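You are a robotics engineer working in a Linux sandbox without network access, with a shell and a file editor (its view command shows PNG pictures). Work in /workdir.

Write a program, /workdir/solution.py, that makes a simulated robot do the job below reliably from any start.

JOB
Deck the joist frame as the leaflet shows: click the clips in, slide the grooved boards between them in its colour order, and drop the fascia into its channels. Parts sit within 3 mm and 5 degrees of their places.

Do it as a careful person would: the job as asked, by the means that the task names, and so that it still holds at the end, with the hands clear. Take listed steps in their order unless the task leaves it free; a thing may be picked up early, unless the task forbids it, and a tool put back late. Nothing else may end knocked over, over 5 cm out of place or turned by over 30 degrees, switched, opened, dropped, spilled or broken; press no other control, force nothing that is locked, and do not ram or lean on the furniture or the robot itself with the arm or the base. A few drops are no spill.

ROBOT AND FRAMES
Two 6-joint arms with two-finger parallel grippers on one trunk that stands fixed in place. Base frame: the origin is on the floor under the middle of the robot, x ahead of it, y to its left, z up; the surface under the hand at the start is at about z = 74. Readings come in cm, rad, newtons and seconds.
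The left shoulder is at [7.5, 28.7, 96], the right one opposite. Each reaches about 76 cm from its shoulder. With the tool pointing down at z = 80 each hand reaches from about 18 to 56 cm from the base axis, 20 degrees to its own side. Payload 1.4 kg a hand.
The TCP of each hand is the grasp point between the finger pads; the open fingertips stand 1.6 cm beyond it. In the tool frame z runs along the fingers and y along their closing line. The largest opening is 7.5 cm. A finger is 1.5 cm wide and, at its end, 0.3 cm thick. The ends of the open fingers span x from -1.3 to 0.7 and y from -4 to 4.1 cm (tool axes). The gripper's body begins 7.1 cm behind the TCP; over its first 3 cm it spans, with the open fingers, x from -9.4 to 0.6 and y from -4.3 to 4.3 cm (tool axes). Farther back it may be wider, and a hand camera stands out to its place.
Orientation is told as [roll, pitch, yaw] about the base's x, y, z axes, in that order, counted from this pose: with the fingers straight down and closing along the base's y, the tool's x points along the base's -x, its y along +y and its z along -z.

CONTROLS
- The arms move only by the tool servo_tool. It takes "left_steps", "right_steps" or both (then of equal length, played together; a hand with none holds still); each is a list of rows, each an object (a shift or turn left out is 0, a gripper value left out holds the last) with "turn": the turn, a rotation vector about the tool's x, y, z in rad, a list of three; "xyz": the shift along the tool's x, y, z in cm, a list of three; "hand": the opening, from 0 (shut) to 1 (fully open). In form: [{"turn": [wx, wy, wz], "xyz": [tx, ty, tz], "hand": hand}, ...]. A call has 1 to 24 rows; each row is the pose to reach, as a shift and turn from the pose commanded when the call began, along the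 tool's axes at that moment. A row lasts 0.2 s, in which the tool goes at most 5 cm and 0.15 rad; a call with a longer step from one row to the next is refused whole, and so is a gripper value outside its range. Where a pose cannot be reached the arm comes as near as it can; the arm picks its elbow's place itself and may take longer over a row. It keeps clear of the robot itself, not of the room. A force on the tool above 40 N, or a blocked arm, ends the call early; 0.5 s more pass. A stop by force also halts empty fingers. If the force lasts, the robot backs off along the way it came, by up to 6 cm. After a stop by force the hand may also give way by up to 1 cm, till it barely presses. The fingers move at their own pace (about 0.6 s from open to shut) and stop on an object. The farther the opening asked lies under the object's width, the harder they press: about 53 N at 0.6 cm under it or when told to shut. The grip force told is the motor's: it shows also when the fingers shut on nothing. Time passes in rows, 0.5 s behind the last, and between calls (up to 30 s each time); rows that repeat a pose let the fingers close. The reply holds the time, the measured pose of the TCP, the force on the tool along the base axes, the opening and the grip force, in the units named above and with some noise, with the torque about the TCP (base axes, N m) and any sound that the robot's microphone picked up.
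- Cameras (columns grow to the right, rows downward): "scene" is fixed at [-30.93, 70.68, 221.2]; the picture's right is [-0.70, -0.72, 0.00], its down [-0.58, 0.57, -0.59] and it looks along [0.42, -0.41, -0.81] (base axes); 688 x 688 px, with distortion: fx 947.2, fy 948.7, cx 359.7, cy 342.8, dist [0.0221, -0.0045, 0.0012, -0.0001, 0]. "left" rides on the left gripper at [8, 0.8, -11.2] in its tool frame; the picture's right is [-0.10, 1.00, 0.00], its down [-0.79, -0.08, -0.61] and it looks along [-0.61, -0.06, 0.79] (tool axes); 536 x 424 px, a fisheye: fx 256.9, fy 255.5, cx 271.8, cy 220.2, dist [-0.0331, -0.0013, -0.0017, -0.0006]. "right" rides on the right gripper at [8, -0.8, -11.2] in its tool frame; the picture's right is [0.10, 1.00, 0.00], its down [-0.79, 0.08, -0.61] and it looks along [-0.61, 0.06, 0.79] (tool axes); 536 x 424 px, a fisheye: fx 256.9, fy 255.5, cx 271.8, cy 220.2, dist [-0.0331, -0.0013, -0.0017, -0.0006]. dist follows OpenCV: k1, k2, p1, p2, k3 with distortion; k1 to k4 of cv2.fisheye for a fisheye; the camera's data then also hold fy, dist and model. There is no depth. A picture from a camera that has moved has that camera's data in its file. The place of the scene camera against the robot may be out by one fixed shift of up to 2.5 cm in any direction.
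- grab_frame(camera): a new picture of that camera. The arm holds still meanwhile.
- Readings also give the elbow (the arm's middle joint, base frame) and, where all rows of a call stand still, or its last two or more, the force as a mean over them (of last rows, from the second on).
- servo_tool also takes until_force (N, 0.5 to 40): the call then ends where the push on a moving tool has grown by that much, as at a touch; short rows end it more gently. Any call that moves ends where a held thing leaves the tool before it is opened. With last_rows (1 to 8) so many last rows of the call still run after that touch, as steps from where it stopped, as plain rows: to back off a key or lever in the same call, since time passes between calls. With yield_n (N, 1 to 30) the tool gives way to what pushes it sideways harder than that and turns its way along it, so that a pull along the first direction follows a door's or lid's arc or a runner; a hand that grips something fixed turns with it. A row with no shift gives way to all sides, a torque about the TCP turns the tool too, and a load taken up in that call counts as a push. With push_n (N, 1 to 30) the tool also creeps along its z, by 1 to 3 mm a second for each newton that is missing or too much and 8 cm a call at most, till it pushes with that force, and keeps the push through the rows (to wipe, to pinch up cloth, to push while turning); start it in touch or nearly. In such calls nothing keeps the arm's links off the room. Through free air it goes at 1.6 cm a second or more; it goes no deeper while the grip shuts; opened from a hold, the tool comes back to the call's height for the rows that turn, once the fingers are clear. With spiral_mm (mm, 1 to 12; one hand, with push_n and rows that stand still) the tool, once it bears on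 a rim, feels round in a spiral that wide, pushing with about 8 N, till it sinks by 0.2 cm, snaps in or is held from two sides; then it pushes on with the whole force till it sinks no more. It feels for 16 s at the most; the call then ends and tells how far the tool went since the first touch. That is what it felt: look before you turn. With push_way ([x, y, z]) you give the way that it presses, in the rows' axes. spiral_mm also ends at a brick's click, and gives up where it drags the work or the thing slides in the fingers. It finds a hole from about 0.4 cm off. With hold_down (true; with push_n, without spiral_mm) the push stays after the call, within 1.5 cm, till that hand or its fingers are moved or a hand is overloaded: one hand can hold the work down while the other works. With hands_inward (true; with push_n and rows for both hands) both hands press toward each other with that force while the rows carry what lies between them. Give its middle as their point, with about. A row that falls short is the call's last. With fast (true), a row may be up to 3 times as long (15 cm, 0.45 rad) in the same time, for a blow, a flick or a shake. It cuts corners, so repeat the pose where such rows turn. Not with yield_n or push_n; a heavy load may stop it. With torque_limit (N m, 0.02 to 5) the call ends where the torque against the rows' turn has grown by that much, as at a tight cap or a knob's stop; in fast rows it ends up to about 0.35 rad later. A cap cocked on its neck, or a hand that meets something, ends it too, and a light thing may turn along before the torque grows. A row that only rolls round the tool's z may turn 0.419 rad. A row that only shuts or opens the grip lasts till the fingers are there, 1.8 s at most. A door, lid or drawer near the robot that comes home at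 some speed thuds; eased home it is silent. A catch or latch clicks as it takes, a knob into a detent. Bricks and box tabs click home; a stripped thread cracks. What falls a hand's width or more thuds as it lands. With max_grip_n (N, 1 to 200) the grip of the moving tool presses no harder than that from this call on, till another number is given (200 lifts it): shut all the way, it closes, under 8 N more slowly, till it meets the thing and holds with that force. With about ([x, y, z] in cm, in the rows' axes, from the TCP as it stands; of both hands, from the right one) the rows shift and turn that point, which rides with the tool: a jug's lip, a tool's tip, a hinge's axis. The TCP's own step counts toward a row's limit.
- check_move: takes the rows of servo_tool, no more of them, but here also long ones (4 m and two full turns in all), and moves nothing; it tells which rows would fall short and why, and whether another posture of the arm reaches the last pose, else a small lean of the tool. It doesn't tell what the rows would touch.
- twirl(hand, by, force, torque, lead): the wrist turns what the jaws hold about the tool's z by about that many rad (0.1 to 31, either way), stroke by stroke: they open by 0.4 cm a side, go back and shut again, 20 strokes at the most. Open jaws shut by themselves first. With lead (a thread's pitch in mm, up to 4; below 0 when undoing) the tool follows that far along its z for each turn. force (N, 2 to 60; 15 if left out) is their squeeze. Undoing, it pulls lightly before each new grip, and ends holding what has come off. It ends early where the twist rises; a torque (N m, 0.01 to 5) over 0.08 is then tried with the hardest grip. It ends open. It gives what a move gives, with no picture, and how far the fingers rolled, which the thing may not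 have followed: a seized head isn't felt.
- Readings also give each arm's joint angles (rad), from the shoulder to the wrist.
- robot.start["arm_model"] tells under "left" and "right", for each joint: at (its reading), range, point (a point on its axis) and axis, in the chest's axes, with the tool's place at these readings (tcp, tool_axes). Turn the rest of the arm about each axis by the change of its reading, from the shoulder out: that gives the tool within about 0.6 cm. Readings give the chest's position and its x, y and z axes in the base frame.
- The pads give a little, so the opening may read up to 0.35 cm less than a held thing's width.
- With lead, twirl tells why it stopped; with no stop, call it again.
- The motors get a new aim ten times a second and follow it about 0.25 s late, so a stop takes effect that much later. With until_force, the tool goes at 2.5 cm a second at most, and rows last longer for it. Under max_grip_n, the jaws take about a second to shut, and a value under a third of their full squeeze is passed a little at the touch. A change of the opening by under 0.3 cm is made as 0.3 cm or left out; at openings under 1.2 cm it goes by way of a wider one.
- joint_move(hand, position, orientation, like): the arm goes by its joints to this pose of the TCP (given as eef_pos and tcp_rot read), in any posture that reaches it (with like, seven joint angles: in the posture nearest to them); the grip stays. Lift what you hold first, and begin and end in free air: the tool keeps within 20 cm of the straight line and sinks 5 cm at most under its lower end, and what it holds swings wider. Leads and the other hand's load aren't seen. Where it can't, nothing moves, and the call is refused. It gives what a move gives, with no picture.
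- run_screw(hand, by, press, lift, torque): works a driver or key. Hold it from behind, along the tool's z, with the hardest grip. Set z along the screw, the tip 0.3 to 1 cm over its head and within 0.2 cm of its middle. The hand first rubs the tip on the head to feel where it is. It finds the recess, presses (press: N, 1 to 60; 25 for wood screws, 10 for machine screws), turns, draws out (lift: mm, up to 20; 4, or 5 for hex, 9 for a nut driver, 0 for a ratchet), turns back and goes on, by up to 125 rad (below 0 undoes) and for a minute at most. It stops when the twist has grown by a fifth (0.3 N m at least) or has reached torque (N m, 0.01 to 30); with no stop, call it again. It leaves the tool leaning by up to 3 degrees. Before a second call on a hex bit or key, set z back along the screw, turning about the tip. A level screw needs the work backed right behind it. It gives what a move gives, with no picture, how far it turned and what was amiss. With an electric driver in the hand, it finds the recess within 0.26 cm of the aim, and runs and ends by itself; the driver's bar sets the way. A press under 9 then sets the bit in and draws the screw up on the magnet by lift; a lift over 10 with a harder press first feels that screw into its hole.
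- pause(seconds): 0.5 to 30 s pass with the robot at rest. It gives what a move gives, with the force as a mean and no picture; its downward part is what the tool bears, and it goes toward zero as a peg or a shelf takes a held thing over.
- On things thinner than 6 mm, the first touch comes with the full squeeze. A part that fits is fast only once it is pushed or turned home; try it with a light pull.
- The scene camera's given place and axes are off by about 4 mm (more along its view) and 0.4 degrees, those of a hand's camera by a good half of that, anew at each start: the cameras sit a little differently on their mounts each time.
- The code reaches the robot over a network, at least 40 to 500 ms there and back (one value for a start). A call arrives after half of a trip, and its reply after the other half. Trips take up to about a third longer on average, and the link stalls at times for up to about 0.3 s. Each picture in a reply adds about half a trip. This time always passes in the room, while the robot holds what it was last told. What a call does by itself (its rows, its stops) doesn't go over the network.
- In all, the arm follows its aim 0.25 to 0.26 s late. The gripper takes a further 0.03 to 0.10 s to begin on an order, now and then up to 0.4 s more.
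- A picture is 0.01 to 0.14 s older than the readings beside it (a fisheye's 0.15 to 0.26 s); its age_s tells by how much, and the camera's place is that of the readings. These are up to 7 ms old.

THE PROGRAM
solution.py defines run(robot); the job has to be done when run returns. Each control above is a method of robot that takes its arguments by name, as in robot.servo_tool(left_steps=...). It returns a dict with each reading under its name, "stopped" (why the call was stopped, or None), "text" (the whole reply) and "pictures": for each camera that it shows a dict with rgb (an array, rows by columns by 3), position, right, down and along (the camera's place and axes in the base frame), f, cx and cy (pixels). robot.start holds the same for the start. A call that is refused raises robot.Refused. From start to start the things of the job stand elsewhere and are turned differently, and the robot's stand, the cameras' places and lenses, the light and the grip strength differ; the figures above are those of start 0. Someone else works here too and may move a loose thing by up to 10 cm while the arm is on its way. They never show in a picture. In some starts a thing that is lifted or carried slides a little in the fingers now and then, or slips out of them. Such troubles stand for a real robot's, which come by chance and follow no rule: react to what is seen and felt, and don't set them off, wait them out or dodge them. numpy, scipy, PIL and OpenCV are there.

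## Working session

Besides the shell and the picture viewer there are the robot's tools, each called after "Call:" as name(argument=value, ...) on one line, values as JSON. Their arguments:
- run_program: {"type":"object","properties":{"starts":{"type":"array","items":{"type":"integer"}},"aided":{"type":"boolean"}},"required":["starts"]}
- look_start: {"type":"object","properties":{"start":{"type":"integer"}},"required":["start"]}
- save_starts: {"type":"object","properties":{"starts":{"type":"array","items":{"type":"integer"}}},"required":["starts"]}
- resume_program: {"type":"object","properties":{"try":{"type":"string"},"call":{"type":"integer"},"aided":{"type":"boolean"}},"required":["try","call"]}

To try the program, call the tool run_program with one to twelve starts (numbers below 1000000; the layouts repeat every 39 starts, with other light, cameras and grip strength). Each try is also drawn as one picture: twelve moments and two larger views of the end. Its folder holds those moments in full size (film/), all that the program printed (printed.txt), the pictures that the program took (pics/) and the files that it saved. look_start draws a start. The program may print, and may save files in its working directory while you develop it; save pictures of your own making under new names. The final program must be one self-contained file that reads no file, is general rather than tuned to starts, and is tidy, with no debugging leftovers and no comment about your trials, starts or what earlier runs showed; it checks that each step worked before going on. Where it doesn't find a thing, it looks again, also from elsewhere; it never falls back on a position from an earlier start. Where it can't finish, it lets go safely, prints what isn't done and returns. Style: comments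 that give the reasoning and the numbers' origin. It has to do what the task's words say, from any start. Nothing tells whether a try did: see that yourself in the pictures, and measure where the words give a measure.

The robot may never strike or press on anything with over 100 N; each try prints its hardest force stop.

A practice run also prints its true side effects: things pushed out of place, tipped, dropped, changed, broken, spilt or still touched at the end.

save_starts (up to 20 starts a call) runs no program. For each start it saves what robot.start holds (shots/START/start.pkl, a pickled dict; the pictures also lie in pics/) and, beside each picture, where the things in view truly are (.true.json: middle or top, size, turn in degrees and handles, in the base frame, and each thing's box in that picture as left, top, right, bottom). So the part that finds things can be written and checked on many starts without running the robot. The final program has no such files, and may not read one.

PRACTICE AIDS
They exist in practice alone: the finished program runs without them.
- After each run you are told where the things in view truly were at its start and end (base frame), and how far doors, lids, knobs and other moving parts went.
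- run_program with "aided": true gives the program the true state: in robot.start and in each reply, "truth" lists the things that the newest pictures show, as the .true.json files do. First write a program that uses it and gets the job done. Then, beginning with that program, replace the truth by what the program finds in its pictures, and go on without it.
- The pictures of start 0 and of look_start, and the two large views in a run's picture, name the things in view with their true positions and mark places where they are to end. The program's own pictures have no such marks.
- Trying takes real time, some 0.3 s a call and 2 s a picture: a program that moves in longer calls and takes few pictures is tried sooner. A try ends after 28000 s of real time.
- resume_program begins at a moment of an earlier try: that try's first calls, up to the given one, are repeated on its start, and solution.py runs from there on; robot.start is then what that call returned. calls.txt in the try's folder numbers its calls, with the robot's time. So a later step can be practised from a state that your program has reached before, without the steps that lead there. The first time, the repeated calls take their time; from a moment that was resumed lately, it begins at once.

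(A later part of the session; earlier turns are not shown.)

Call:
run_program(starts=[1036,1037,1038,1039,1040,1041,1042,1043,1044,1045,1046,1047])

```text
start 1036: the program ran to its end; ended at 662 s after 338 calls; force stops 0; side effects: none; picture: runs/078_start1036/film.png
truly, at the start (base frame, cm): grey grooved board middle [44.4, 20.9, 75.2], turned -96.0 degrees; beige grooved board middle [43.7, 30.4, 75.2], turned -89.0 degrees; red grooved board middle [22.4, 25.3, 75.2], turned 7.0 degrees; white fascia board middle [26.7, -27.6, 77.7], turned -122.0 degrees; black deck clip middle [43.2, -26.1, 76.6], turned -86.0 degrees; black deck clip middle [43.4, -29.9, 76.6], turned -86.0 degrees; black deck clip middle [43.7, -33.7, 76.6], turned -86.0 degrees; black deck clip middle [44.0, -37.5, 76.6], turned -86.0 degrees; black deck clip middle [48.2, -25.8, 76.6], turned -86.0 degrees; black deck clip middle [48.4, -29.6, 76.6], turned -86.0 degrees; black deck clip middle [48.7, -33.4, 76.6], turned -86.0 degrees; black deck clip middle [49.0, -37.2, 76.6], turned -86.0 degrees; clip holder middle [46.1, -31.7, 75.0], turned -86.0 degrees; folded blue t-shirt middle [34.7, -65.2, 77.1], turned -89.0 degrees
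truly, at the end (base frame, cm): grey grooved board middle [43.3, 6.5, 80.2], turned -90.0 degrees; beige grooved board middle [43.3, -0.1, 80.2], turned -90.0 degrees; red grooved board middle [43.2, -6.4, 80.2], turned 90.0 degrees; white fascia board middle [33.7, 0.1, 77.7], turned -90.0 degrees; black deck clip middle [48.2, 3.2, 79.6], turned -90.0 degrees; black deck clip middle [48.2, 9.6, 79.6], turned -90.0 degrees; black deck clip middle [48.2, -3.2, 79.6], turned -90.0 degrees; black deck clip middle [48.2, -9.6, 79.6], turned -90.0 degrees; black deck clip middle [38.2, 9.6, 79.6], turned -90.0 degrees; black deck clip middle [38.2, 3.2, 79.6], turned -90.0 degrees; black deck clip middle [38.2, -3.2, 79.6], turned -90.0 degrees; black deck clip middle [38.2, -9.6, 79.6], turned -90.0 degrees; clip holder middle [45.7, -31.7, 75.0], turned -85.0 degrees; orange border piece middle [37.2, 48.9, 75.1], turned -1.0 degrees; brown border piece middle [37.2, 55.5, 75.1], turned 1.0 degrees; orange border piece middle [53.2, 48.9, 75.1], turned -1.0 degrees
The deck is done.

start 1037: the program ran to its end; ended at 647 s after 349 calls; force stops 0; side effects: none; picture: runs/078_start1037/film.png
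truly, at the start (base frame, cm): grey grooved board middle [44.9, 27.3, 75.2], turned -87.0 degrees; beige grooved board middle [43.7, 39.5, 75.2], turned -89.0 degrees; red grooved board middle [29.2, 21.4, 75.2], turned 3.0 degrees; white fascia board middle [23.9, -27.3, 77.7], turned -110.0 degrees; black deck clip middle [33.9, -18.1, 76.6], turned -68.0 degrees; black deck clip middle [35.4, -21.7, 76.6], turned -68.0 degrees; black deck clip middle [36.8, -25.2, 76.6], turned -68.0 degrees; black deck clip middle [38.2, -28.7, 76.6], turned -68.0 degrees; black deck clip middle [38.6, -16.2, 76.6], turned -68.0 degrees; black deck clip middle [40.0, -19.8, 76.6], turned -68.0 degrees; black deck clip middle [41.4, -23.3, 76.6], turned -68.0 degrees; black deck clip middle [42.9, -26.8, 76.6], turned -68.0 degrees; clip holder middle [38.4, -22.5, 75.0], turned -68.0 degrees; folded blue t-shirt middle [34.8, -60.2, 77.1], turned -89.0 degrees; folded blue t-shirt middle [35.1, -59.8, 75.0], turned -91.0 degrees
truly, at the end (base frame, cm): grey grooved board middle [43.3, 11.5, 80.2], turned -90.0 degrees; beige grooved board middle [43.3, 5.0, 80.2], turned -90.0 degrees; red grooved board middle [43.2, -1.4, 80.2], turned 90.0 degrees; white fascia board middle [33.7, 5.0, 77.7], turned -90.0 degrees; black deck clip middle [48.2, 14.6, 79.6], turned -90.0 degrees; black deck clip middle [48.2, 8.2, 79.6], turned -90.0 degrees; black deck clip middle [48.2, -4.6, 79.6], turned -90.0 degrees; black deck clip middle [38.2, 14.6, 79.6], turned -90.0 degrees; black deck clip middle [38.2, 8.2, 79.6], turned -90.0 degrees; black deck clip middle [38.2, 1.8, 79.6], turned -90.0 degrees; black deck clip middle [38.2, -4.6, 79.6], turned -90.0 degrees; clip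 holder middle [38.0, -22.5, 75.0], turned -68.0 degrees; orange border piece middle [37.2, 53.9, 75.1], turned -1.0 degrees; folded blue t-shirt middle [34.8, -60.2, 77.1], turned -89.0 degrees; folded blue t-shirt middle [35.1, -59.8, 75.0], turned -91.0 degrees; brown border piece middle [37.2, 60.5, 75.1], turned 1.0 degrees
The deck is done.

start 1038: the program ran to its end; ended at 708 s after 348 calls; force stops 0; side effects: none; picture: runs/078_start1038/film.png
truly, at the start (base frame, cm): grey grooved board middle [50.3, 20.7, 75.2], turned -87.0 degrees; beige grooved board middle [55.5, 32.1, 75.2], turned -114.0 degrees; red grooved board middle [30.2, 28.8, 75.2], turned 3.0 degrees; white fascia board middle [26.3, -20.9, 77.7], turned -107.0 degrees; black deck clip middle [36.3, -20.9, 76.6], turned -93.0 degrees; black deck clip middle [36.1, -24.7, 76.6], turned -93.0 degrees; black deck clip middle [35.9, -28.5, 76.6], turned -93.0 degrees; black deck clip middle [35.6, -32.3, 76.6], turned -93.0 degrees; black deck clip middle [41.3, -21.2, 76.6], turned -93.0 degrees; black deck clip middle [41.1, -25.0, 76.6], turned -93.0 degrees; black deck clip middle [40.9, -28.8, 76.6], turned -93.0 degrees; black deck clip middle [40.6, -32.5, 76.6], turned -93.0 degrees; clip holder middle [38.5, -26.7, 75.0], turned -93.0 degrees; folded blue t-shirt middle [34.7, -65.2, 77.1], turned -89.0 degrees; folded blue t-shirt middle [35.0, -64.8, 75.0], turned -91.0 degrees
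truly, at the end (base frame, cm): grey grooved board middle [43.3, 6.4, 80.2], turned -90.0 degrees; beige grooved board middle [43.2, 0.0, 80.2], turned -90.0 degrees; red grooved board middle [43.3, -6.5, 80.2], turned 90.0 degrees; white fascia board middle [33.8, 0.0, 77.7], turned -90.0 degrees; black deck clip middle [48.2, 3.2, 79.6], turned -89.0 degrees; black deck clip middle [48.2, -3.2, 79.6], turned -89.0 degrees; black deck clip middle [48.2, 9.6, 79.6], turned -90.0 degrees; black deck clip middle [48.2, -9.6, 79.6], turned -90.0 degrees; black deck clip middle [38.2, 9.6, 79.6], turned -90.0 degrees; black deck clip middle [38.2, 3.2, 79.6], turned -90.0 degrees; black deck clip middle [38.2, -3.2, 79.6], turned -90.0 degrees; black deck clip middle [38.2, -9.6, 79.6], turned -90.0 degrees; clip holder middle [38.1, -26.6, 75.0], turned -93.0 degrees; orange border piece middle [37.2, 48.9, 75.1], turned -1.0 degrees; brown border piece middle [37.2, 55.5, 75.1], turned 1.0 degrees; orange border piece middle [53.2, 48.9, 75.1], turned -1.0 degrees
The deck is done.

start 1039: the program ran to its end; ended at 795 s after 442 calls; force stops 0; side effects: none; picture: runs/078_start1039/film.png
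truly, at the start (base frame, cm): grey grooved board middle [61.4, 23.9, 75.2], turned -89.0 degrees; beige grooved board middle [55.1, 34.7, 75.2], turned -87.0 degrees; red grooved board middle [41.1, 27.0, 75.2], turned 7.0 degrees; white fascia board middle [35.8, -16.3, 77.7], turned -85.0 degrees; black deck clip middle [48.5, -24.9, 76.6], turned -79.0 degrees; black deck clip middle [49.2, -28.7, 76.6], turned -79.0 degrees; black deck clip middle [49.9, -32.4, 76.6], turned -79.0 degrees; black deck clip middle [50.6, -36.1, 76.6], turned -79.0 degrees; black deck clip middle [53.4, -24.0, 76.6], turned -79.0 degrees; black deck clip middle [54.1, -27.8, 76.6], turned -79.0 degrees; black deck clip middle [54.8, -31.5, 76.6], turned -79.0 degrees; black deck clip middle [55.5, -35.2, 76.6], turned -79.0 degrees; folded blue t-shirt middle [44.7, -65.2, 77.1], turned -89.0 degrees; folded blue t-shirt middle [45.0, -64.8, 75.0], turned -91.0 degrees
truly, at the end (base frame, cm): grey grooved board middle [53.2, 6.4, 80.2], turned -90.0 degrees; beige grooved board middle [53.3, 0.0, 80.2], turned -90.0 degrees; red grooved board middle [53.3, -6.4, 80.2], turned 90.0 degrees; white fascia board middle [43.8, 0.0, 77.7], turned -90.0 degrees; black deck clip middle [58.2, 9.6, 79.6], turned -90.0 degrees; black deck clip middle [58.2, 3.2, 79.6], turned -91.0 degrees; black deck clip middle [58.2, -3.2, 79.6], turned -90.0 degrees; black deck clip middle [58.2, -9.6, 79.6], turned -91.0 degrees; black deck clip middle [48.2, 3.2, 79.6], turned -91.0 degrees; black deck clip middle [48.2, 9.6, 79.6], turned -91.0 degrees; black deck clip middle [48.2, -3.2, 79.6], turned -90.0 degrees; black deck clip middle [48.2, -9.6, 79.6], turned -90.0 degrees; clip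 holder middle [51.3, -30.3, 75.0], turned -78.0 degrees; orange border piece middle [47.2, 48.9, 75.1], turned -1.0 degrees; brown border piece middle [47.2, 55.5, 75.1], turned 1.0 degrees
Setback: what the left hand held has slipped out.
The deck is done.

start 1040: the program ran to its end; ended at 792 s after 423 calls; force stops 0; side effects: none; picture: runs/078_start1040/film.png
truly, at the start (base frame, cm): grey grooved board middle [55.2, 37.1, 75.2], turned -82.0 degrees; beige grooved board middle [58.4, 49.8, 75.2], turned -94.0 degrees; red grooved board middle [33.6, 31.2, 75.2], turned -10.0 degrees; white fascia board middle [27.7, -5.3, 77.7], turned -71.0 degrees; black deck clip middle [40.4, -5.4, 76.6], turned -98.0 degrees; black deck clip middle [39.8, -9.2, 76.6], turned -98.0 degrees; black deck clip middle [39.2, -13.0, 76.6], turned -98.0 degrees; black deck clip middle [38.7, -16.7, 76.6], turned -98.0 degrees; black deck clip middle [45.3, -6.2, 76.6], turned -98.0 degrees; black deck clip middle [44.7, -9.9, 76.6], turned -98.0 degrees; black deck clip middle [44.2, -13.7, 76.6], turned -98.0 degrees; black deck clip middle [43.6, -17.5, 76.6], turned -98.0 degrees; clip holder middle [42.0, -11.5, 75.0], turned -98.0 degrees
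truly, at the end (base frame, cm): grey grooved board middle [48.3, 21.3, 80.2], turned -90.0 degrees; beige grooved board middle [48.3, 14.9, 80.2], turned -90.0 degrees; red grooved board middle [48.3, 8.6, 80.2], turned 90.0 degrees; white fascia board middle [38.8, 14.9, 77.7], turned -90.0 degrees; black deck clip middle [53.2, 24.6, 79.6], turned -90.0 degrees; black deck clip middle [53.2, 11.8, 79.6], turned -90.0 degrees; black deck clip middle [43.2, 24.6, 79.6], turned -90.0 degrees; black deck clip middle [43.2, 5.4, 79.6], turned -90.0 degrees; black deck clip middle [53.2, 18.2, 79.6], turned -90.0 degrees; black deck clip middle [53.2, 5.4, 79.6], turned -90.0 degrees; black deck clip middle [43.2, 18.2, 79.6], turned -90.0 degrees; black deck clip middle [43.2, 11.8, 79.6], turned -90.0 degrees; clip holder middle [41.6, -11.2, 75.0], turned -99.0 degrees; folded blue t-shirt middle [39.7, -50.2, 77.1], turned -89.0 degrees; folded blue t-shirt middle [40.0, -49.8, 75.0], turned -91.0 degrees
The deck is done.

start 1041: the program ran to its end; ended at 1155 s after 607 calls; force stops 0; side effects: none; picture: runs/078_start1041/film.png
truly, at the start (base frame, cm): grey grooved board middle [58.7, 26.5, 75.2], turned -94.0 degrees; beige grooved board middle [60.8, 36.8, 75.2], turned 91.0 degrees; red grooved board middle [38.5, 34.8, 75.2], turned -37.0 degrees; white fascia board middle [36.8, -16.2, 77.7], turned -95.0 degrees; black deck clip middle [51.6, -15.6, 76.6], turned -110.0 degrees; black deck clip middle [50.3, -19.2, 76.6], turned -110.0 degrees; black deck clip middle [49.1, -22.8, 76.6], turned -110.0 degrees; black deck clip middle [47.8, -26.3, 76.6], turned -110.0 degrees; black deck clip middle [56.3, -17.3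, 76.6], turned -110.0 degrees; black deck clip middle [55.1, -20.9, 76.6], turned -110.0 degrees; black deck clip middle [53.8, -24.4, 76.6], turned -110.0 degrees; black deck clip middle [52.5, -28.0, 76.6], turned -110.0 degrees; folded blue t-shirt middle [44.8, -60.2, 77.1], turned -89.0 degrees; folded blue t-shirt middle [45.1, -59.8, 75.0], turned -91.0 degrees; clip holder middle [52.1, -21.8, 75.0], turned -110.0 degrees
truly, at the end (base frame, cm): grey grooved board middle [53.2, 11.4, 80.2], turned -90.0 degrees; beige grooved board middle [53.2, 5.0, 80.2], turned 90.0 degrees; red grooved board middle [53.3, -1.4, 80.2], turned -90.0 degrees; white fascia board middle [43.7, 5.0, 77.8], turned -90.0 degrees; black deck clip middle [58.2, 14.6, 79.6], turned -90.0 degrees; black deck clip middle [58.2, -4.6, 79.6], turned -91.0 degrees; black deck clip middle [48.2, 14.6, 79.6], turned -90.0 degrees; black deck clip middle [58.2, 8.2, 79.6], turned -90.0 degrees; black deck clip middle [58.2, 1.8, 79.6], turned -90.0 degrees; black deck clip middle [48.2, 8.2, 79.6], turned -90.0 degrees; black deck clip middle [48.2, 1.8, 79.6], turned -90.0 degrees; black deck clip middle [48.2, -4.6, 79.6], turned -90.0 degrees; clip holder middle [51.3, -21.9, 75.0], turned -109.0 degrees; orange border piece middle [47.2, 53.9, 75.1], turned -1.0 degrees; folded blue t-shirt middle [44.8, -60.2, 77.1], turned -89.0 degrees
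Setback: what the right hand held has slipped out.
Setback: the fascia is not where it was.
Setback: the fascia has fallen over.
Setback: the fascia has fallen over.
The deck is done.

start 1042: the program ran to its end; ended at 672 s after 329 calls; force stops 0; side effects: none; picture: runs/078_start1042/film.png
truly, at the start (base frame, cm): grey grooved board middle [49.0, 15.6, 75.2], turned -85.0 degrees; beige grooved board middle [56.5, 29.8, 75.2], turned -87.0 degrees; red grooved board middle [29.0, 18.0, 75.2], turned 17.0 degrees; white fascia board middle [28.8, -29.9, 77.7], turned -83.0 degrees; black deck clip middle [50.3, -27.5, 76.6], turned -111.0 degrees; black deck clip middle [48.9, -31.0, 76.6], turned -111.0 degrees; black deck clip middle [47.5, -34.6, 76.6], turned -111.0 degrees; black deck clip middle [46.2, -38.1, 76.6], turned -111.0 degrees; black deck clip middle [54.9, -29.3, 76.6], turned -111.0 degrees; black deck clip middle [53.6, -32.8, 76.6], turned -111.0 degrees; black deck clip middle [52.2, -36.4, 76.6], turned -111.0 degrees; black deck clip middle [50.8, -39.9, 76.6], turned -111.0 degrees; clip holder middle [50.5, -33.7, 75.0], turned -111.0 degrees
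truly, at the end (base frame, cm): grey grooved board middle [48.3, 1.4, 80.2], turned -90.0 degrees; beige grooved board middle [48.3, -5.0, 80.2], turned -90.0 degrees; red grooved board middle [48.2, -11.4, 80.2], turned -90.0 degrees; white fascia board middle [38.7, -5.0, 77.7], turned 90.0 degrees; black deck clip middle [53.2, 4.6, 79.6], turned -90.0 degrees; black deck clip middle [53.2, -1.8, 79.6], turned -89.0 degrees; black deck clip middle [53.2, -8.2, 79.6], turned -90.0 degrees; black deck clip middle [53.2, -14.6, 79.6], turned -90.0 degrees; black deck clip middle [43.2, 4.6, 79.6], turned -90.0 degrees; black deck clip middle [43.2, -1.8, 79.6], turned -90.0 degrees; black deck clip middle [43.2, -8.2, 79.6], turned -90.0 degrees; black deck clip middle [43.2, -14.6, 79.6], turned -90.0 degrees; clip holder middle [50.0, -33.5, 75.0], turned -111.0 degrees; orange border piece middle [42.2, 43.9, 75.1], turned -1.0 degrees; brown border piece middle [42.2, 50.5, 75.1], turned 1.0 degrees; orange border piece middle [58.2, 43.9, 75.1], turned -1.0 degrees
The deck is done.

start 1043: the program ran to its end; ended at 792 s after 421 calls; force stops 0; side effects: none; picture: runs/078_start1043/film.png
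truly, at the start (base frame, cm): grey grooved board middle [47.7, 32.5, 75.2], turned -89.0 degrees; beige grooved board middle [48.0, 42.7, 75.2], turned -101.0 degrees; red grooved board middle [23.8, 26.0, 75.2], turned -15.0 degrees; white fascia board middle [24.8, -14.0, 77.7], turned -103.0 degrees; black deck clip middle [37.7, -12.4, 76.6], turned -67.0 degrees; black deck clip middle [39.1, -15.9, 76.6], turned -67.0 degrees; black deck clip middle [40.6, -19.4, 76.6], turned -67.0 degrees; black deck clip middle [42.1, -22.9, 76.6], turned -67.0 degrees; black deck clip middle [42.3, -10.5, 76.6], turned -67.0 degrees; black deck clip middle [43.7, -14.0, 76.6], turned -67.0 degrees; black deck clip middle [45.2, -17.5, 76.6], turned -67.0 degrees; black deck clip middle [46.7, -21.0, 76.6], turned -67.0 degrees; clip holder middle [42.2, -16.7, 75.0], turned -67.0 degrees; deck leaflet middle [67.1, 6.2, 87.3], turned -94.0 degrees
truly, at the end (base frame, cm): grey grooved board middle [43.2, 16.4, 80.2], turned -90.0 degrees; beige grooved board middle [43.3, 10.0, 80.2], turned -90.0 degrees; red grooved board middle [43.3, 3.6, 80.2], turned 90.0 degrees; white fascia board middle [33.7, 10.0, 77.7], turned -90.0 degrees; black deck clip middle [48.2, 19.6, 79.6], turned -90.0 degrees; black deck clip middle [48.2, 6.8, 79.6], turned -91.0 degrees; black deck clip middle [48.2, 0.4, 79.6], turned -91.0 degrees; black deck clip middle [48.2, 13.2, 79.6], turned -91.0 degrees; black deck clip middle [38.2, 19.6, 79.6], turned -90.0 degrees; black deck clip middle [38.2, 13.2, 79.6], turned -91.0 degrees; black deck clip middle [38.2, 6.8, 79.6], turned -90.0 degrees; black deck clip middle [38.2, 0.4, 79.6], turned -91.0 degrees; clip holder middle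 [41.6, -16.8, 75.0], turned -68.0 degrees; folded blue t-shirt middle [34.8, -55.2, 77.1], turned -89.0 degrees; folded blue t-shirt middle [35.1, -54.8, 75.0], turned -91.0 degrees; orange border piece middle [37.2, 58.9, 75.1], turned -1.0 degrees
Setback: what the right hand held has slipped out.
Setback: what the left hand held has slipped out.
The deck is done.

start 1044: the program ran to its end; ended at 676 s after 363 calls; force stops 0; side effects: none; picture: runs/078_start1044/film.png
truly, at the start (base frame, cm): grey grooved board middle [46.2, 31.5, 75.2], turned -97.0 degrees; beige grooved board middle [50.8, 41.1, 75.2], turned -93.0 degrees; red grooved board middle [32.9, 37.4, 75.2], turned 0.0 degrees; white fascia board middle [23.6, -16.8, 77.7], turned -82.0 degrees; black deck clip middle [35.2, -13.0, 76.6], turned -74.0 degrees; black deck clip middle [36.2, -16.7, 76.6], turned -74.0 degrees; black deck clip middle [37.3, -20.3, 76.6], turned -74.0 degrees; black deck clip middle [38.4, -23.9, 76.6], turned -74.0 degrees; black deck clip middle [40.0, -11.6, 76.6], turned -74.0 degrees; black deck clip middle [41.0, -15.2, 76.6], turned -74.0 degrees; black deck clip middle [42.1, -18.9, 76.6], turned -74.0 degrees; black deck clip middle [43.2, -22.5, 76.6], turned -74.0 degrees; clip holder middle [39.2, -17.8, 75.0], turned -74.0 degrees
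truly, at the end (base frame, cm): grey grooved board middle [43.3, 16.4, 80.2], turned -90.0 degrees; beige grooved board middle [43.3, 10.0, 80.2], turned -90.0 degrees; red grooved board middle [43.3, 3.6, 80.2], turned -90.0 degrees; white fascia board middle [33.8, 10.0, 77.7], turned -90.0 degrees; black deck clip middle [48.2, 19.6, 79.6], turned -90.0 degrees; black deck clip middle [48.2, 6.8, 79.6], turned -90.0 degrees; black deck clip middle [48.2, 0.4, 79.6], turned -90.0 degrees; black deck clip middle [38.2, 19.6, 79.6], turned -90.0 degrees; black deck clip middle [48.2, 13.2, 79.6], turned -90.0 degrees; black deck clip middle [38.2, 13.2, 79.6], turned -90.0 degrees; black deck clip middle [38.2, 6.8, 79.6], turned -90.0 degrees; black deck clip middle [38.2, 0.4, 79.6], turned -90.0 degrees; clip holder middle [38.8, -17.7, 75.0], turned -74.0 degrees; folded blue t-shirt middle [34.8, -55.2, 77.1], turned -89.0 degrees; folded blue t-shirt middle [35.1, -54.8, 75.0], turned -91.0 degrees; orange border piece middle [37.2, 58.9, 75.1], turned -1.0 degrees
The deck is done.

start 1045: the program ran to its end; ended at 683 s after 360 calls; force stops 0; side effects: none; picture: runs/078_start1045/film.png
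truly, at the start (base frame, cm): grey grooved board middle [48.4, 31.8, 75.2], turned -101.0 degrees; beige grooved board middle [49.3, 42.2, 75.2], turned -96.0 degrees; red grooved board middle [28.5, 37.9, 75.2], turned 17.0 degrees; white fascia board middle [26.3, -8.3, 77.7], turned -60.0 degrees; black deck clip middle [48.1, -12.5, 76.6], turned -105.0 degrees; black deck clip middle [47.1, -16.2, 76.6], turned -105.0 degrees; black deck clip middle [46.2, -19.9, 76.6], turned -105.0 degrees; black deck clip middle [45.2, -23.6, 76.6], turned -105.0 degrees; black deck clip middle [52.9, -13.8, 76.6], turned -105.0 degrees; black deck clip middle [52.0, -17.5, 76.6], turned -105.0 degrees; black deck clip middle [51.0, -21.2, 76.6], turned -105.0 degrees; black deck clip middle [50.0, -24.8, 76.6], turned -105.0 degrees; folded blue t-shirt middle [34.7, -55.2, 77.1], turned -89.0 degrees; folded blue t-shirt middle [35.0, -54.8, 75.0], turned -91.0 degrees; deck leaflet middle [68.6, 13.7, 87.3], turned -91.0 degrees; clip holder middle [49.1, -18.7, 75.0], turned -105.0 degrees
truly, at the end (base frame, cm): grey grooved board middle [43.3, 16.5, 80.2], turned -90.0 degrees; beige grooved board middle [43.2, 10.0, 80.2], turned -90.0 degrees; red grooved board middle [43.2, 3.6, 80.2], turned 90.0 degrees; white fascia board middle [33.7, 10.0, 77.7], turned -90.0 degrees; black deck clip middle [48.2, 19.6, 79.6], turned -90.0 degrees; black deck clip middle [48.2, 0.4, 79.6], turned -90.0 degrees; black deck clip middle [38.2, 19.6, 79.6], turned -90.0 degrees; black deck clip middle [38.2, 13.2, 79.6], turned -90.0 degrees; black deck clip middle [38.2, 6.8, 79.6], turned -90.0 degrees; black deck clip middle [38.2, 0.4, 79.6], turned -90.0 degrees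; clip holder middle [48.6, -18.7, 75.0], turned -105.0 degrees; folded blue t-shirt middle [34.7, -55.2, 77.1], turned -89.0 degrees; folded blue t-shirt middle [35.0, -54.8, 75.0], turned -91.0 degrees; orange border piece middle [37.2, 58.9, 75.1], turned -1.0 degrees; deck leaflet middle [68.6, 13.7, 87.3], turned -91.0 degrees
The deck is done.

start 1046: the program ran to its end; ended at 850 s after 436 calls; force stops 0; side effects: none; picture: runs/078_start1046/film.png
truly, at the start (base frame, cm): grey grooved board middle [61.5, 20.7, 75.2], turned -95.0 degrees; beige grooved board middle [67.4, 30.9, 75.2], turned -103.0 degrees; red grooved board middle [37.6, 27.1, 75.2], turned -62.0 degrees; white fascia board middle [30.6, -24.2, 77.7], turned -86.0 degrees; black deck clip middle [41.9, -24.6, 76.6], turned -74.0 degrees; black deck clip middle [43.0, -28.2, 76.6], turned -74.0 degrees; black deck clip middle [44.0, -31.9, 76.6], turned -74.0 degrees; black deck clip middle [45.1, -35.5, 76.6], turned -74.0 degrees; black deck clip middle [46.7, -23.2, 76.6], turned -74.0 degrees; black deck clip middle [47.8, -26.8, 76.6], turned -74.0 degrees; black deck clip middle [48.8, -30.5, 76.6], turned -74.0 degrees; black deck clip middle [49.9, -34.1, 76.6], turned -74.0 degrees; clip holder middle [45.9, -29.3, 75.0], turned -74.0 degrees
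truly, at the end (base frame, cm): grey grooved board middle [53.3, 6.4, 80.2], turned -90.0 degrees; beige grooved board middle [53.3, 0.0, 80.2], turned -90.0 degrees; red grooved board middle [53.2, -6.4, 80.2], turned -90.0 degrees; white fascia board middle [43.7, 0.1, 77.7], turned 90.0 degrees; black deck clip middle [58.2, 9.6, 79.6], turned -90.0 degrees; black deck clip middle [58.2, -3.2, 79.6], turned -91.0 degrees; black deck clip middle [58.2, -9.6, 79.6], turned -90.0 degrees; black deck clip middle [58.2, 3.2, 79.6], turned -91.0 degrees; black deck clip middle [48.2, 3.2, 79.6], turned -90.0 degrees; black deck clip middle [48.2, -3.2, 79.6], turned -90.0 degrees; black deck clip middle [48.2, 9.6, 79.6], turned -90.0 degrees; black deck clip middle [48.2, -9.6, 79.6], turned -91.0 degrees; clip holder middle [45.3, -29.4, 75.0], turned -73.0 degrees; orange border piece middle [47.2, 48.9, 75.1], turned -1.0 degrees; brown border piece middle [47.2, 55.5, 75.1], turned 1.0 degrees
Setback: the beige board is not where it was.
The deck is done.

start 1047: the program ran to its end; ended at 846 s after 387 calls; force stops 0; side effects: none; picture: runs/078_start1047/film.png
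truly, at the start (base frame, cm): grey grooved board middle [59.1, 25.7, 75.2], turned -81.0 degrees; beige grooved board middle [59.4, 37.6, 75.2], turned 103.0 degrees; red grooved board middle [37.5, 22.5, 75.2], turned 99.0 degrees; white fascia board middle [33.8, -17.6, 77.7], turned -75.0 degrees; black deck clip middle [48.8, -16.2, 76.6], turned -109.0 degrees; black deck clip middle [47.5, -19.8, 76.6], turned -109.0 degrees; black deck clip middle [46.3, -23.4, 76.6], turned -109.0 degrees; black deck clip middle [45.0, -27.0, 76.6], turned -109.0 degrees; black deck clip middle [53.5, -17.9, 76.6], turned -109.0 degrees; black deck clip middle [52.2, -21.5, 76.6], turned -109.0 degrees; black deck clip middle [51.0, -25.1, 76.6], turned -109.0 degrees; black deck clip middle [49.7, -28.6, 76.6], turned -109.0 degrees; clip holder middle [49.2, -22.4, 75.0], turned -109.0 degrees
truly, at the end (base frame, cm): grey grooved board middle [53.2, 11.4, 80.2], turned -90.0 degrees; beige grooved board middle [53.3, 5.0, 80.2], turned 90.0 degrees; red grooved board middle [53.2, -1.4, 80.2], turned 90.0 degrees; white fascia board middle [43.8, 5.1, 77.7], turned -90.0 degrees; black deck clip middle [58.2, 14.6, 79.6], turned -90.0 degrees; black deck clip middle [58.2, -4.6, 79.6], turned -90.0 degrees; black deck clip middle [58.2, 1.8, 79.6], turned -91.0 degrees; black deck clip middle [48.2, 14.6, 79.6], turned -90.0 degrees; black deck clip middle [58.2, 8.2, 79.6], turned -91.0 degrees; black deck clip middle [48.2, 8.2, 79.6], turned -90.0 degrees; black deck clip middle [48.2, 1.8, 79.6], turned -90.0 degrees; black deck clip middle [48.2, -4.6, 79.6], turned -90.0 degrees; clip holder middle [48.2, -22.5, 75.0], turned -109.0 degrees; orange border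 piece middle [47.2, 53.9, 75.1], turned -1.0 degrees; folded blue t-shirt middle [44.7, -60.2, 77.1], turned -89.0 degrees; folded blue t-shirt middle [45.0, -59.8, 75.0], turned -91.0 degrees
The deck is done.
```

View /workdir/runs/078_start1045/film.png

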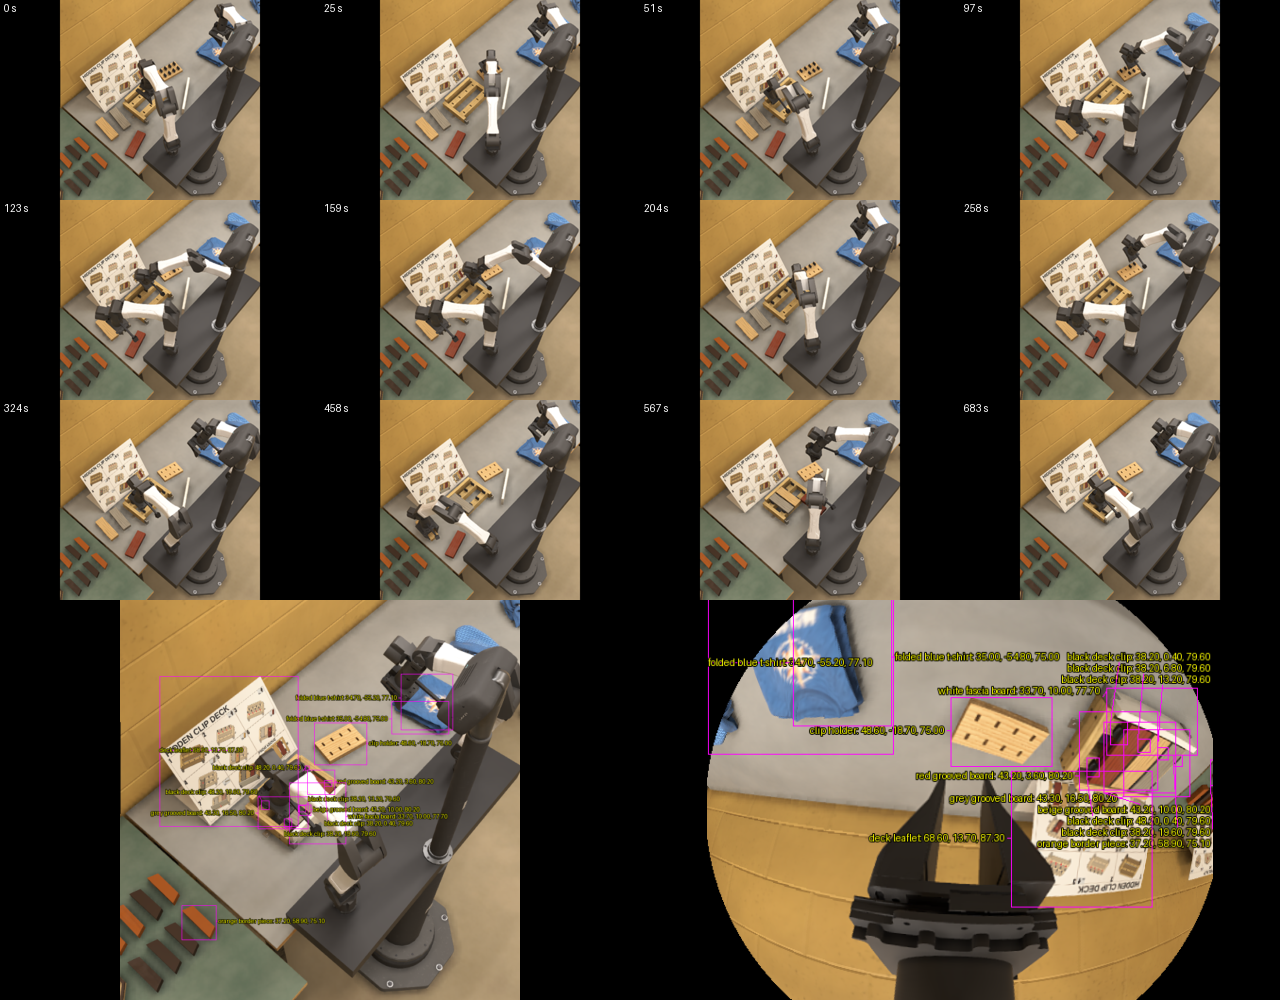

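View /workdir/runs/078_start1041/film.png

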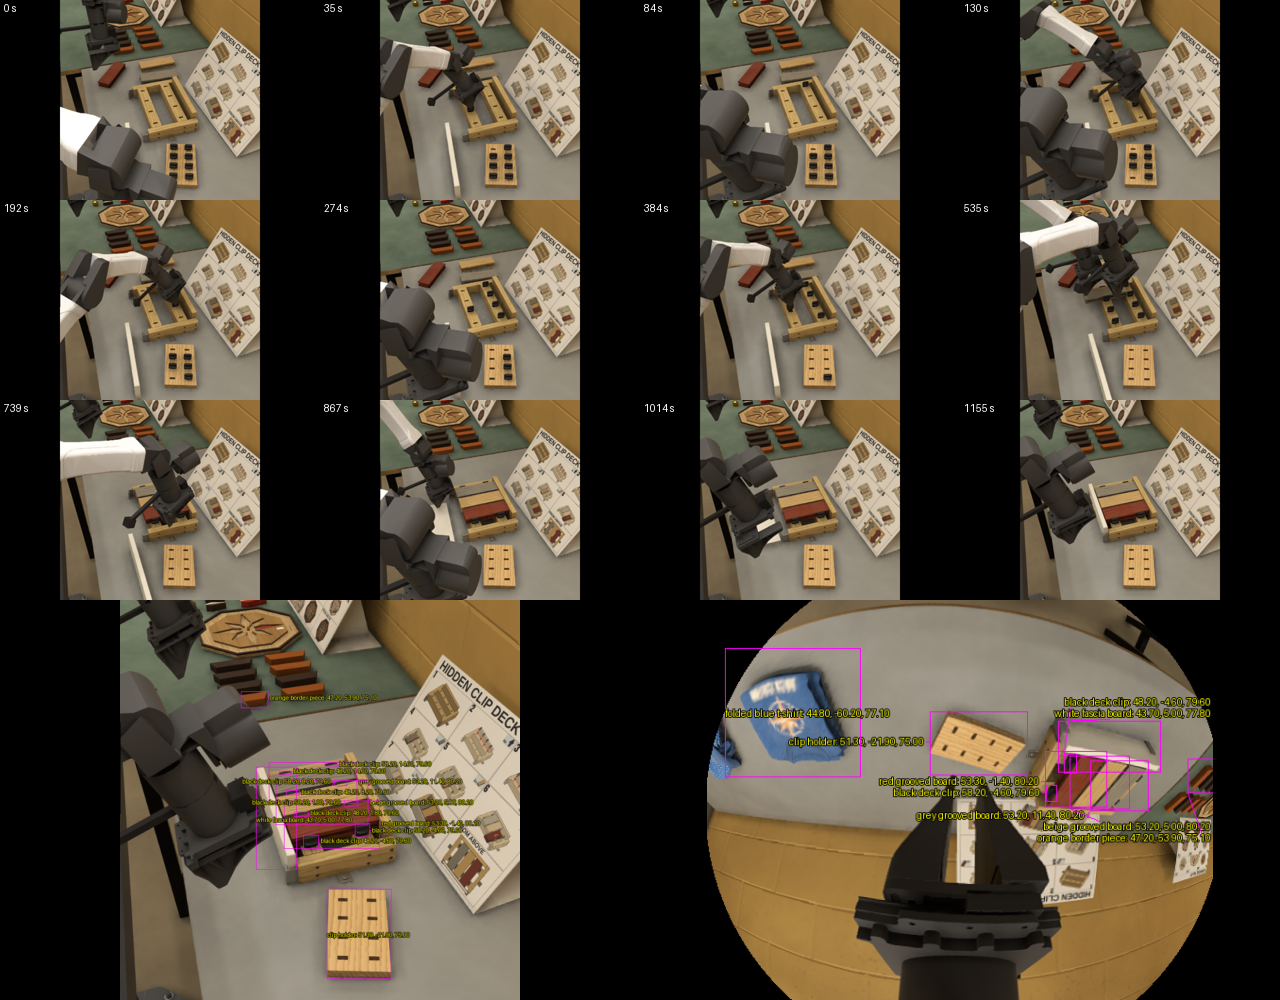

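```bash
cd /workdir; ls runs/078_start1041; ls runs/078_start1041/film
```

```text
calls.txt
film
film.png
pics
printed.txt
solution.py
00_0s.png
01_35s.png
02_84s.png
03_130s.png
04_192s.png
05_274s.png
06_384s.png
07_535s.png
08_739s.png
09_867s.png
10_1014s.png
11_1155s.png
```

```bash
cd /workdir && for s in 1045 1037; do ls runs/078_start$s/pics | grep png | tail -4; done; grep -n -i -c "snap" runs/078_start1045/calls.txt runs/078_start1037/calls.txt; tail -5 runs/078_start1045/calls.txt | cut -c1-200
```

```text
396_left.png
399_left.png
402_left.png
405_left.png
385_left.png
387_left.png
390_left.png
393_left.png
runs/078_start1045/calls.txt:0
runs/078_start1037/calls.txt:0
356 673.9 s servo_tool
357 675.5 s servo_tool
358 675.6 s grab_frame
359 681.0 s servo_tool
360 682.6 s servo_tool
```

```bash
cd /workdir && python - <<'P'
from PIL import Image
import glob
rows=[]
for s in (1045,1037):
    f=sorted(glob.glob(f'runs/078_start{s}/pics/*.png'))
    # last few and one before the boards
    sel=[f[int(len(f)*k)] for k in (0.70,0.80)]+[f[-4]]
    rows.append([Image.open(p).rotate(180) for p in sel]); print([p[-14:] for p in sel])
W,H=536,424
im=Image.new('RGB',(3*W,2*H))
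for j,r in enumerate(rows):
    for i,p in enumerate(r): im.paste(p.resize((W,H)),(i*W,j*H))
im.save('v/a.png')
P
```

```text
['/299_right.png', '/337_right.png', 's/396_left.png']
['/283_right.png', 's/319_left.png', 's/385_left.png']
```

View /workdir/v/a.png

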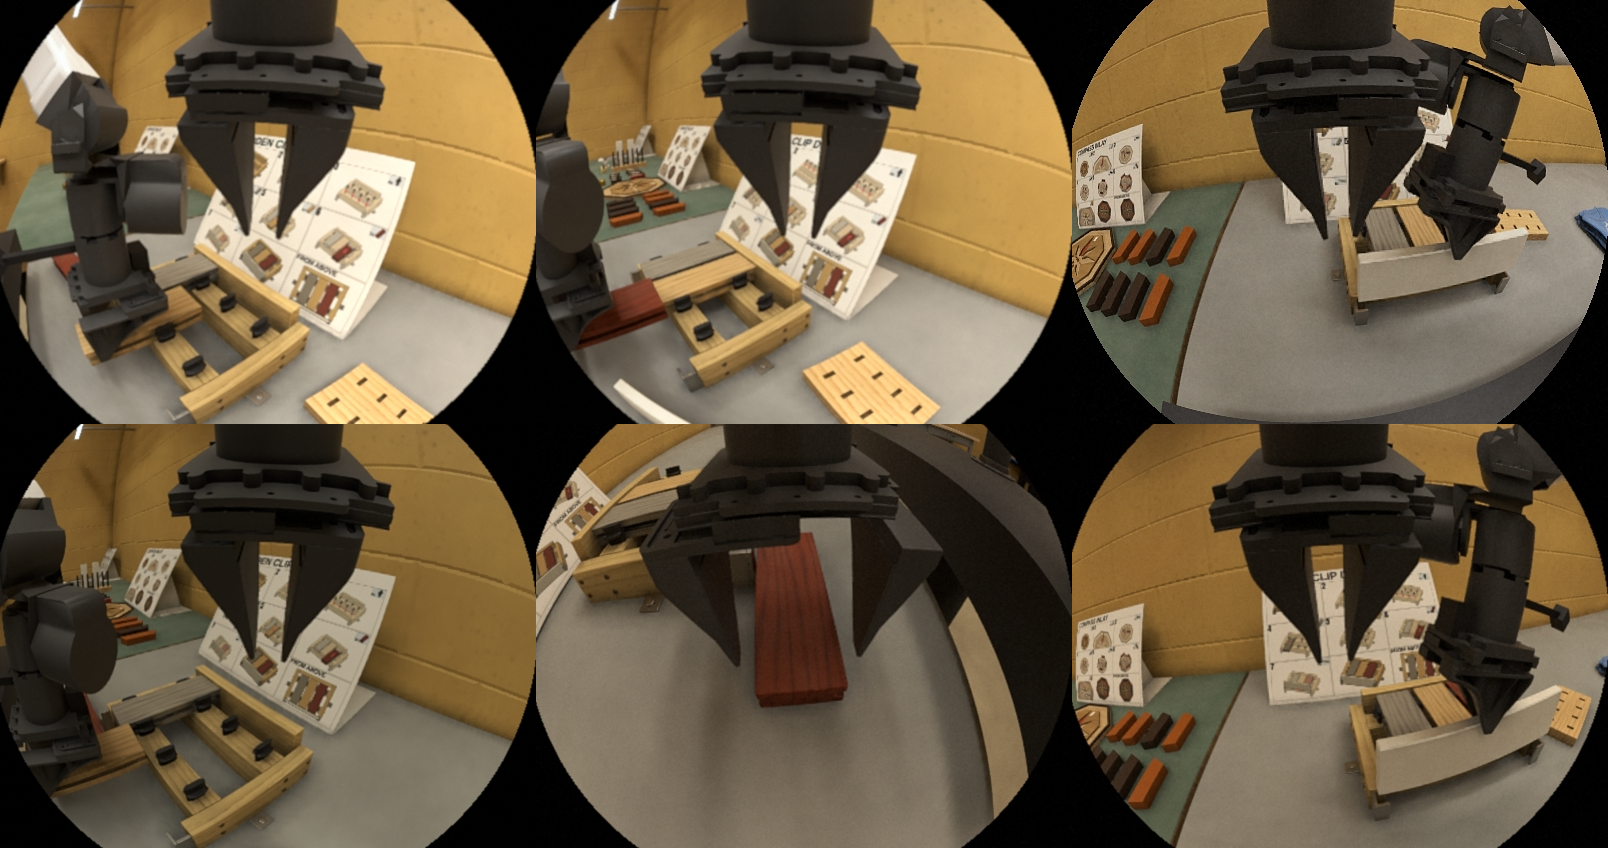

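```bash
cd /workdir && sed -n 1,40p solution.py; grep -n -i -E "#.*(tried|trial|earlier|practice|run[s ]|start[s ]|observed|measured|was seen|debug|todo)" solution.py | cut -c1-200; echo ---; grep -n "print(" solution.py | cut -c1-160; awk 'length>150' solution.py | wc -l
```

```text
"""Deck a joist frame: eight clips, three grooved boards (grey, beige, red, from the left) and the fascia.

The arms' readings are off by millimetres and degrees, so every fine move is steered by the hand cameras, which
fit the parts' known shapes to their pictures. Each step checks its result, and is tried anew after a setback.
"""
import contextlib
import functools
import heapq
import itertools
import re

import cv2
import numpy as np
from scipy.spatial.transform import Rotation

# ---------------------------------------------------------------------------
# Poses: 4x4 matrices, lengths in cm, angles in degrees unless said otherwise
# ---------------------------------------------------------------------------

inv = np.linalg.inv
norm = np.linalg.norm
UP = np.array([0.0, 0.0, 1.0])
DOWN = np.diag([-1.0, 1.0, -1.0])  # tool axes at roll = pitch = yaw = 0


class Setback(Exception):
    """A step did not work; the text says what was seen."""


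class Slip(Setback):
    """A held thing has left the fingers."""


def pose(p=(0, 0, 0), R=None):
    T = np.eye(4)
    T[:3, 3] = p
    if R is not None:
        T[:3, :3] = R
    return T

1356:        # One picture hardly tells how far off the clip is or how it leans, so each fit starts from its pose as it was
1867:        self.failures = []  # the ways that have been tried in vain; the same again would end the same
2236:            if attempt and above < 0.1:  # it has run into the joist's side: back, a degree higher, and on again
---
2637:            print(f'Setback: {setback}.')
2654:    print('Not done: ' + ', '.join(step[0] for step in steps) + '.' if steps else 'The deck is done.')
0
```

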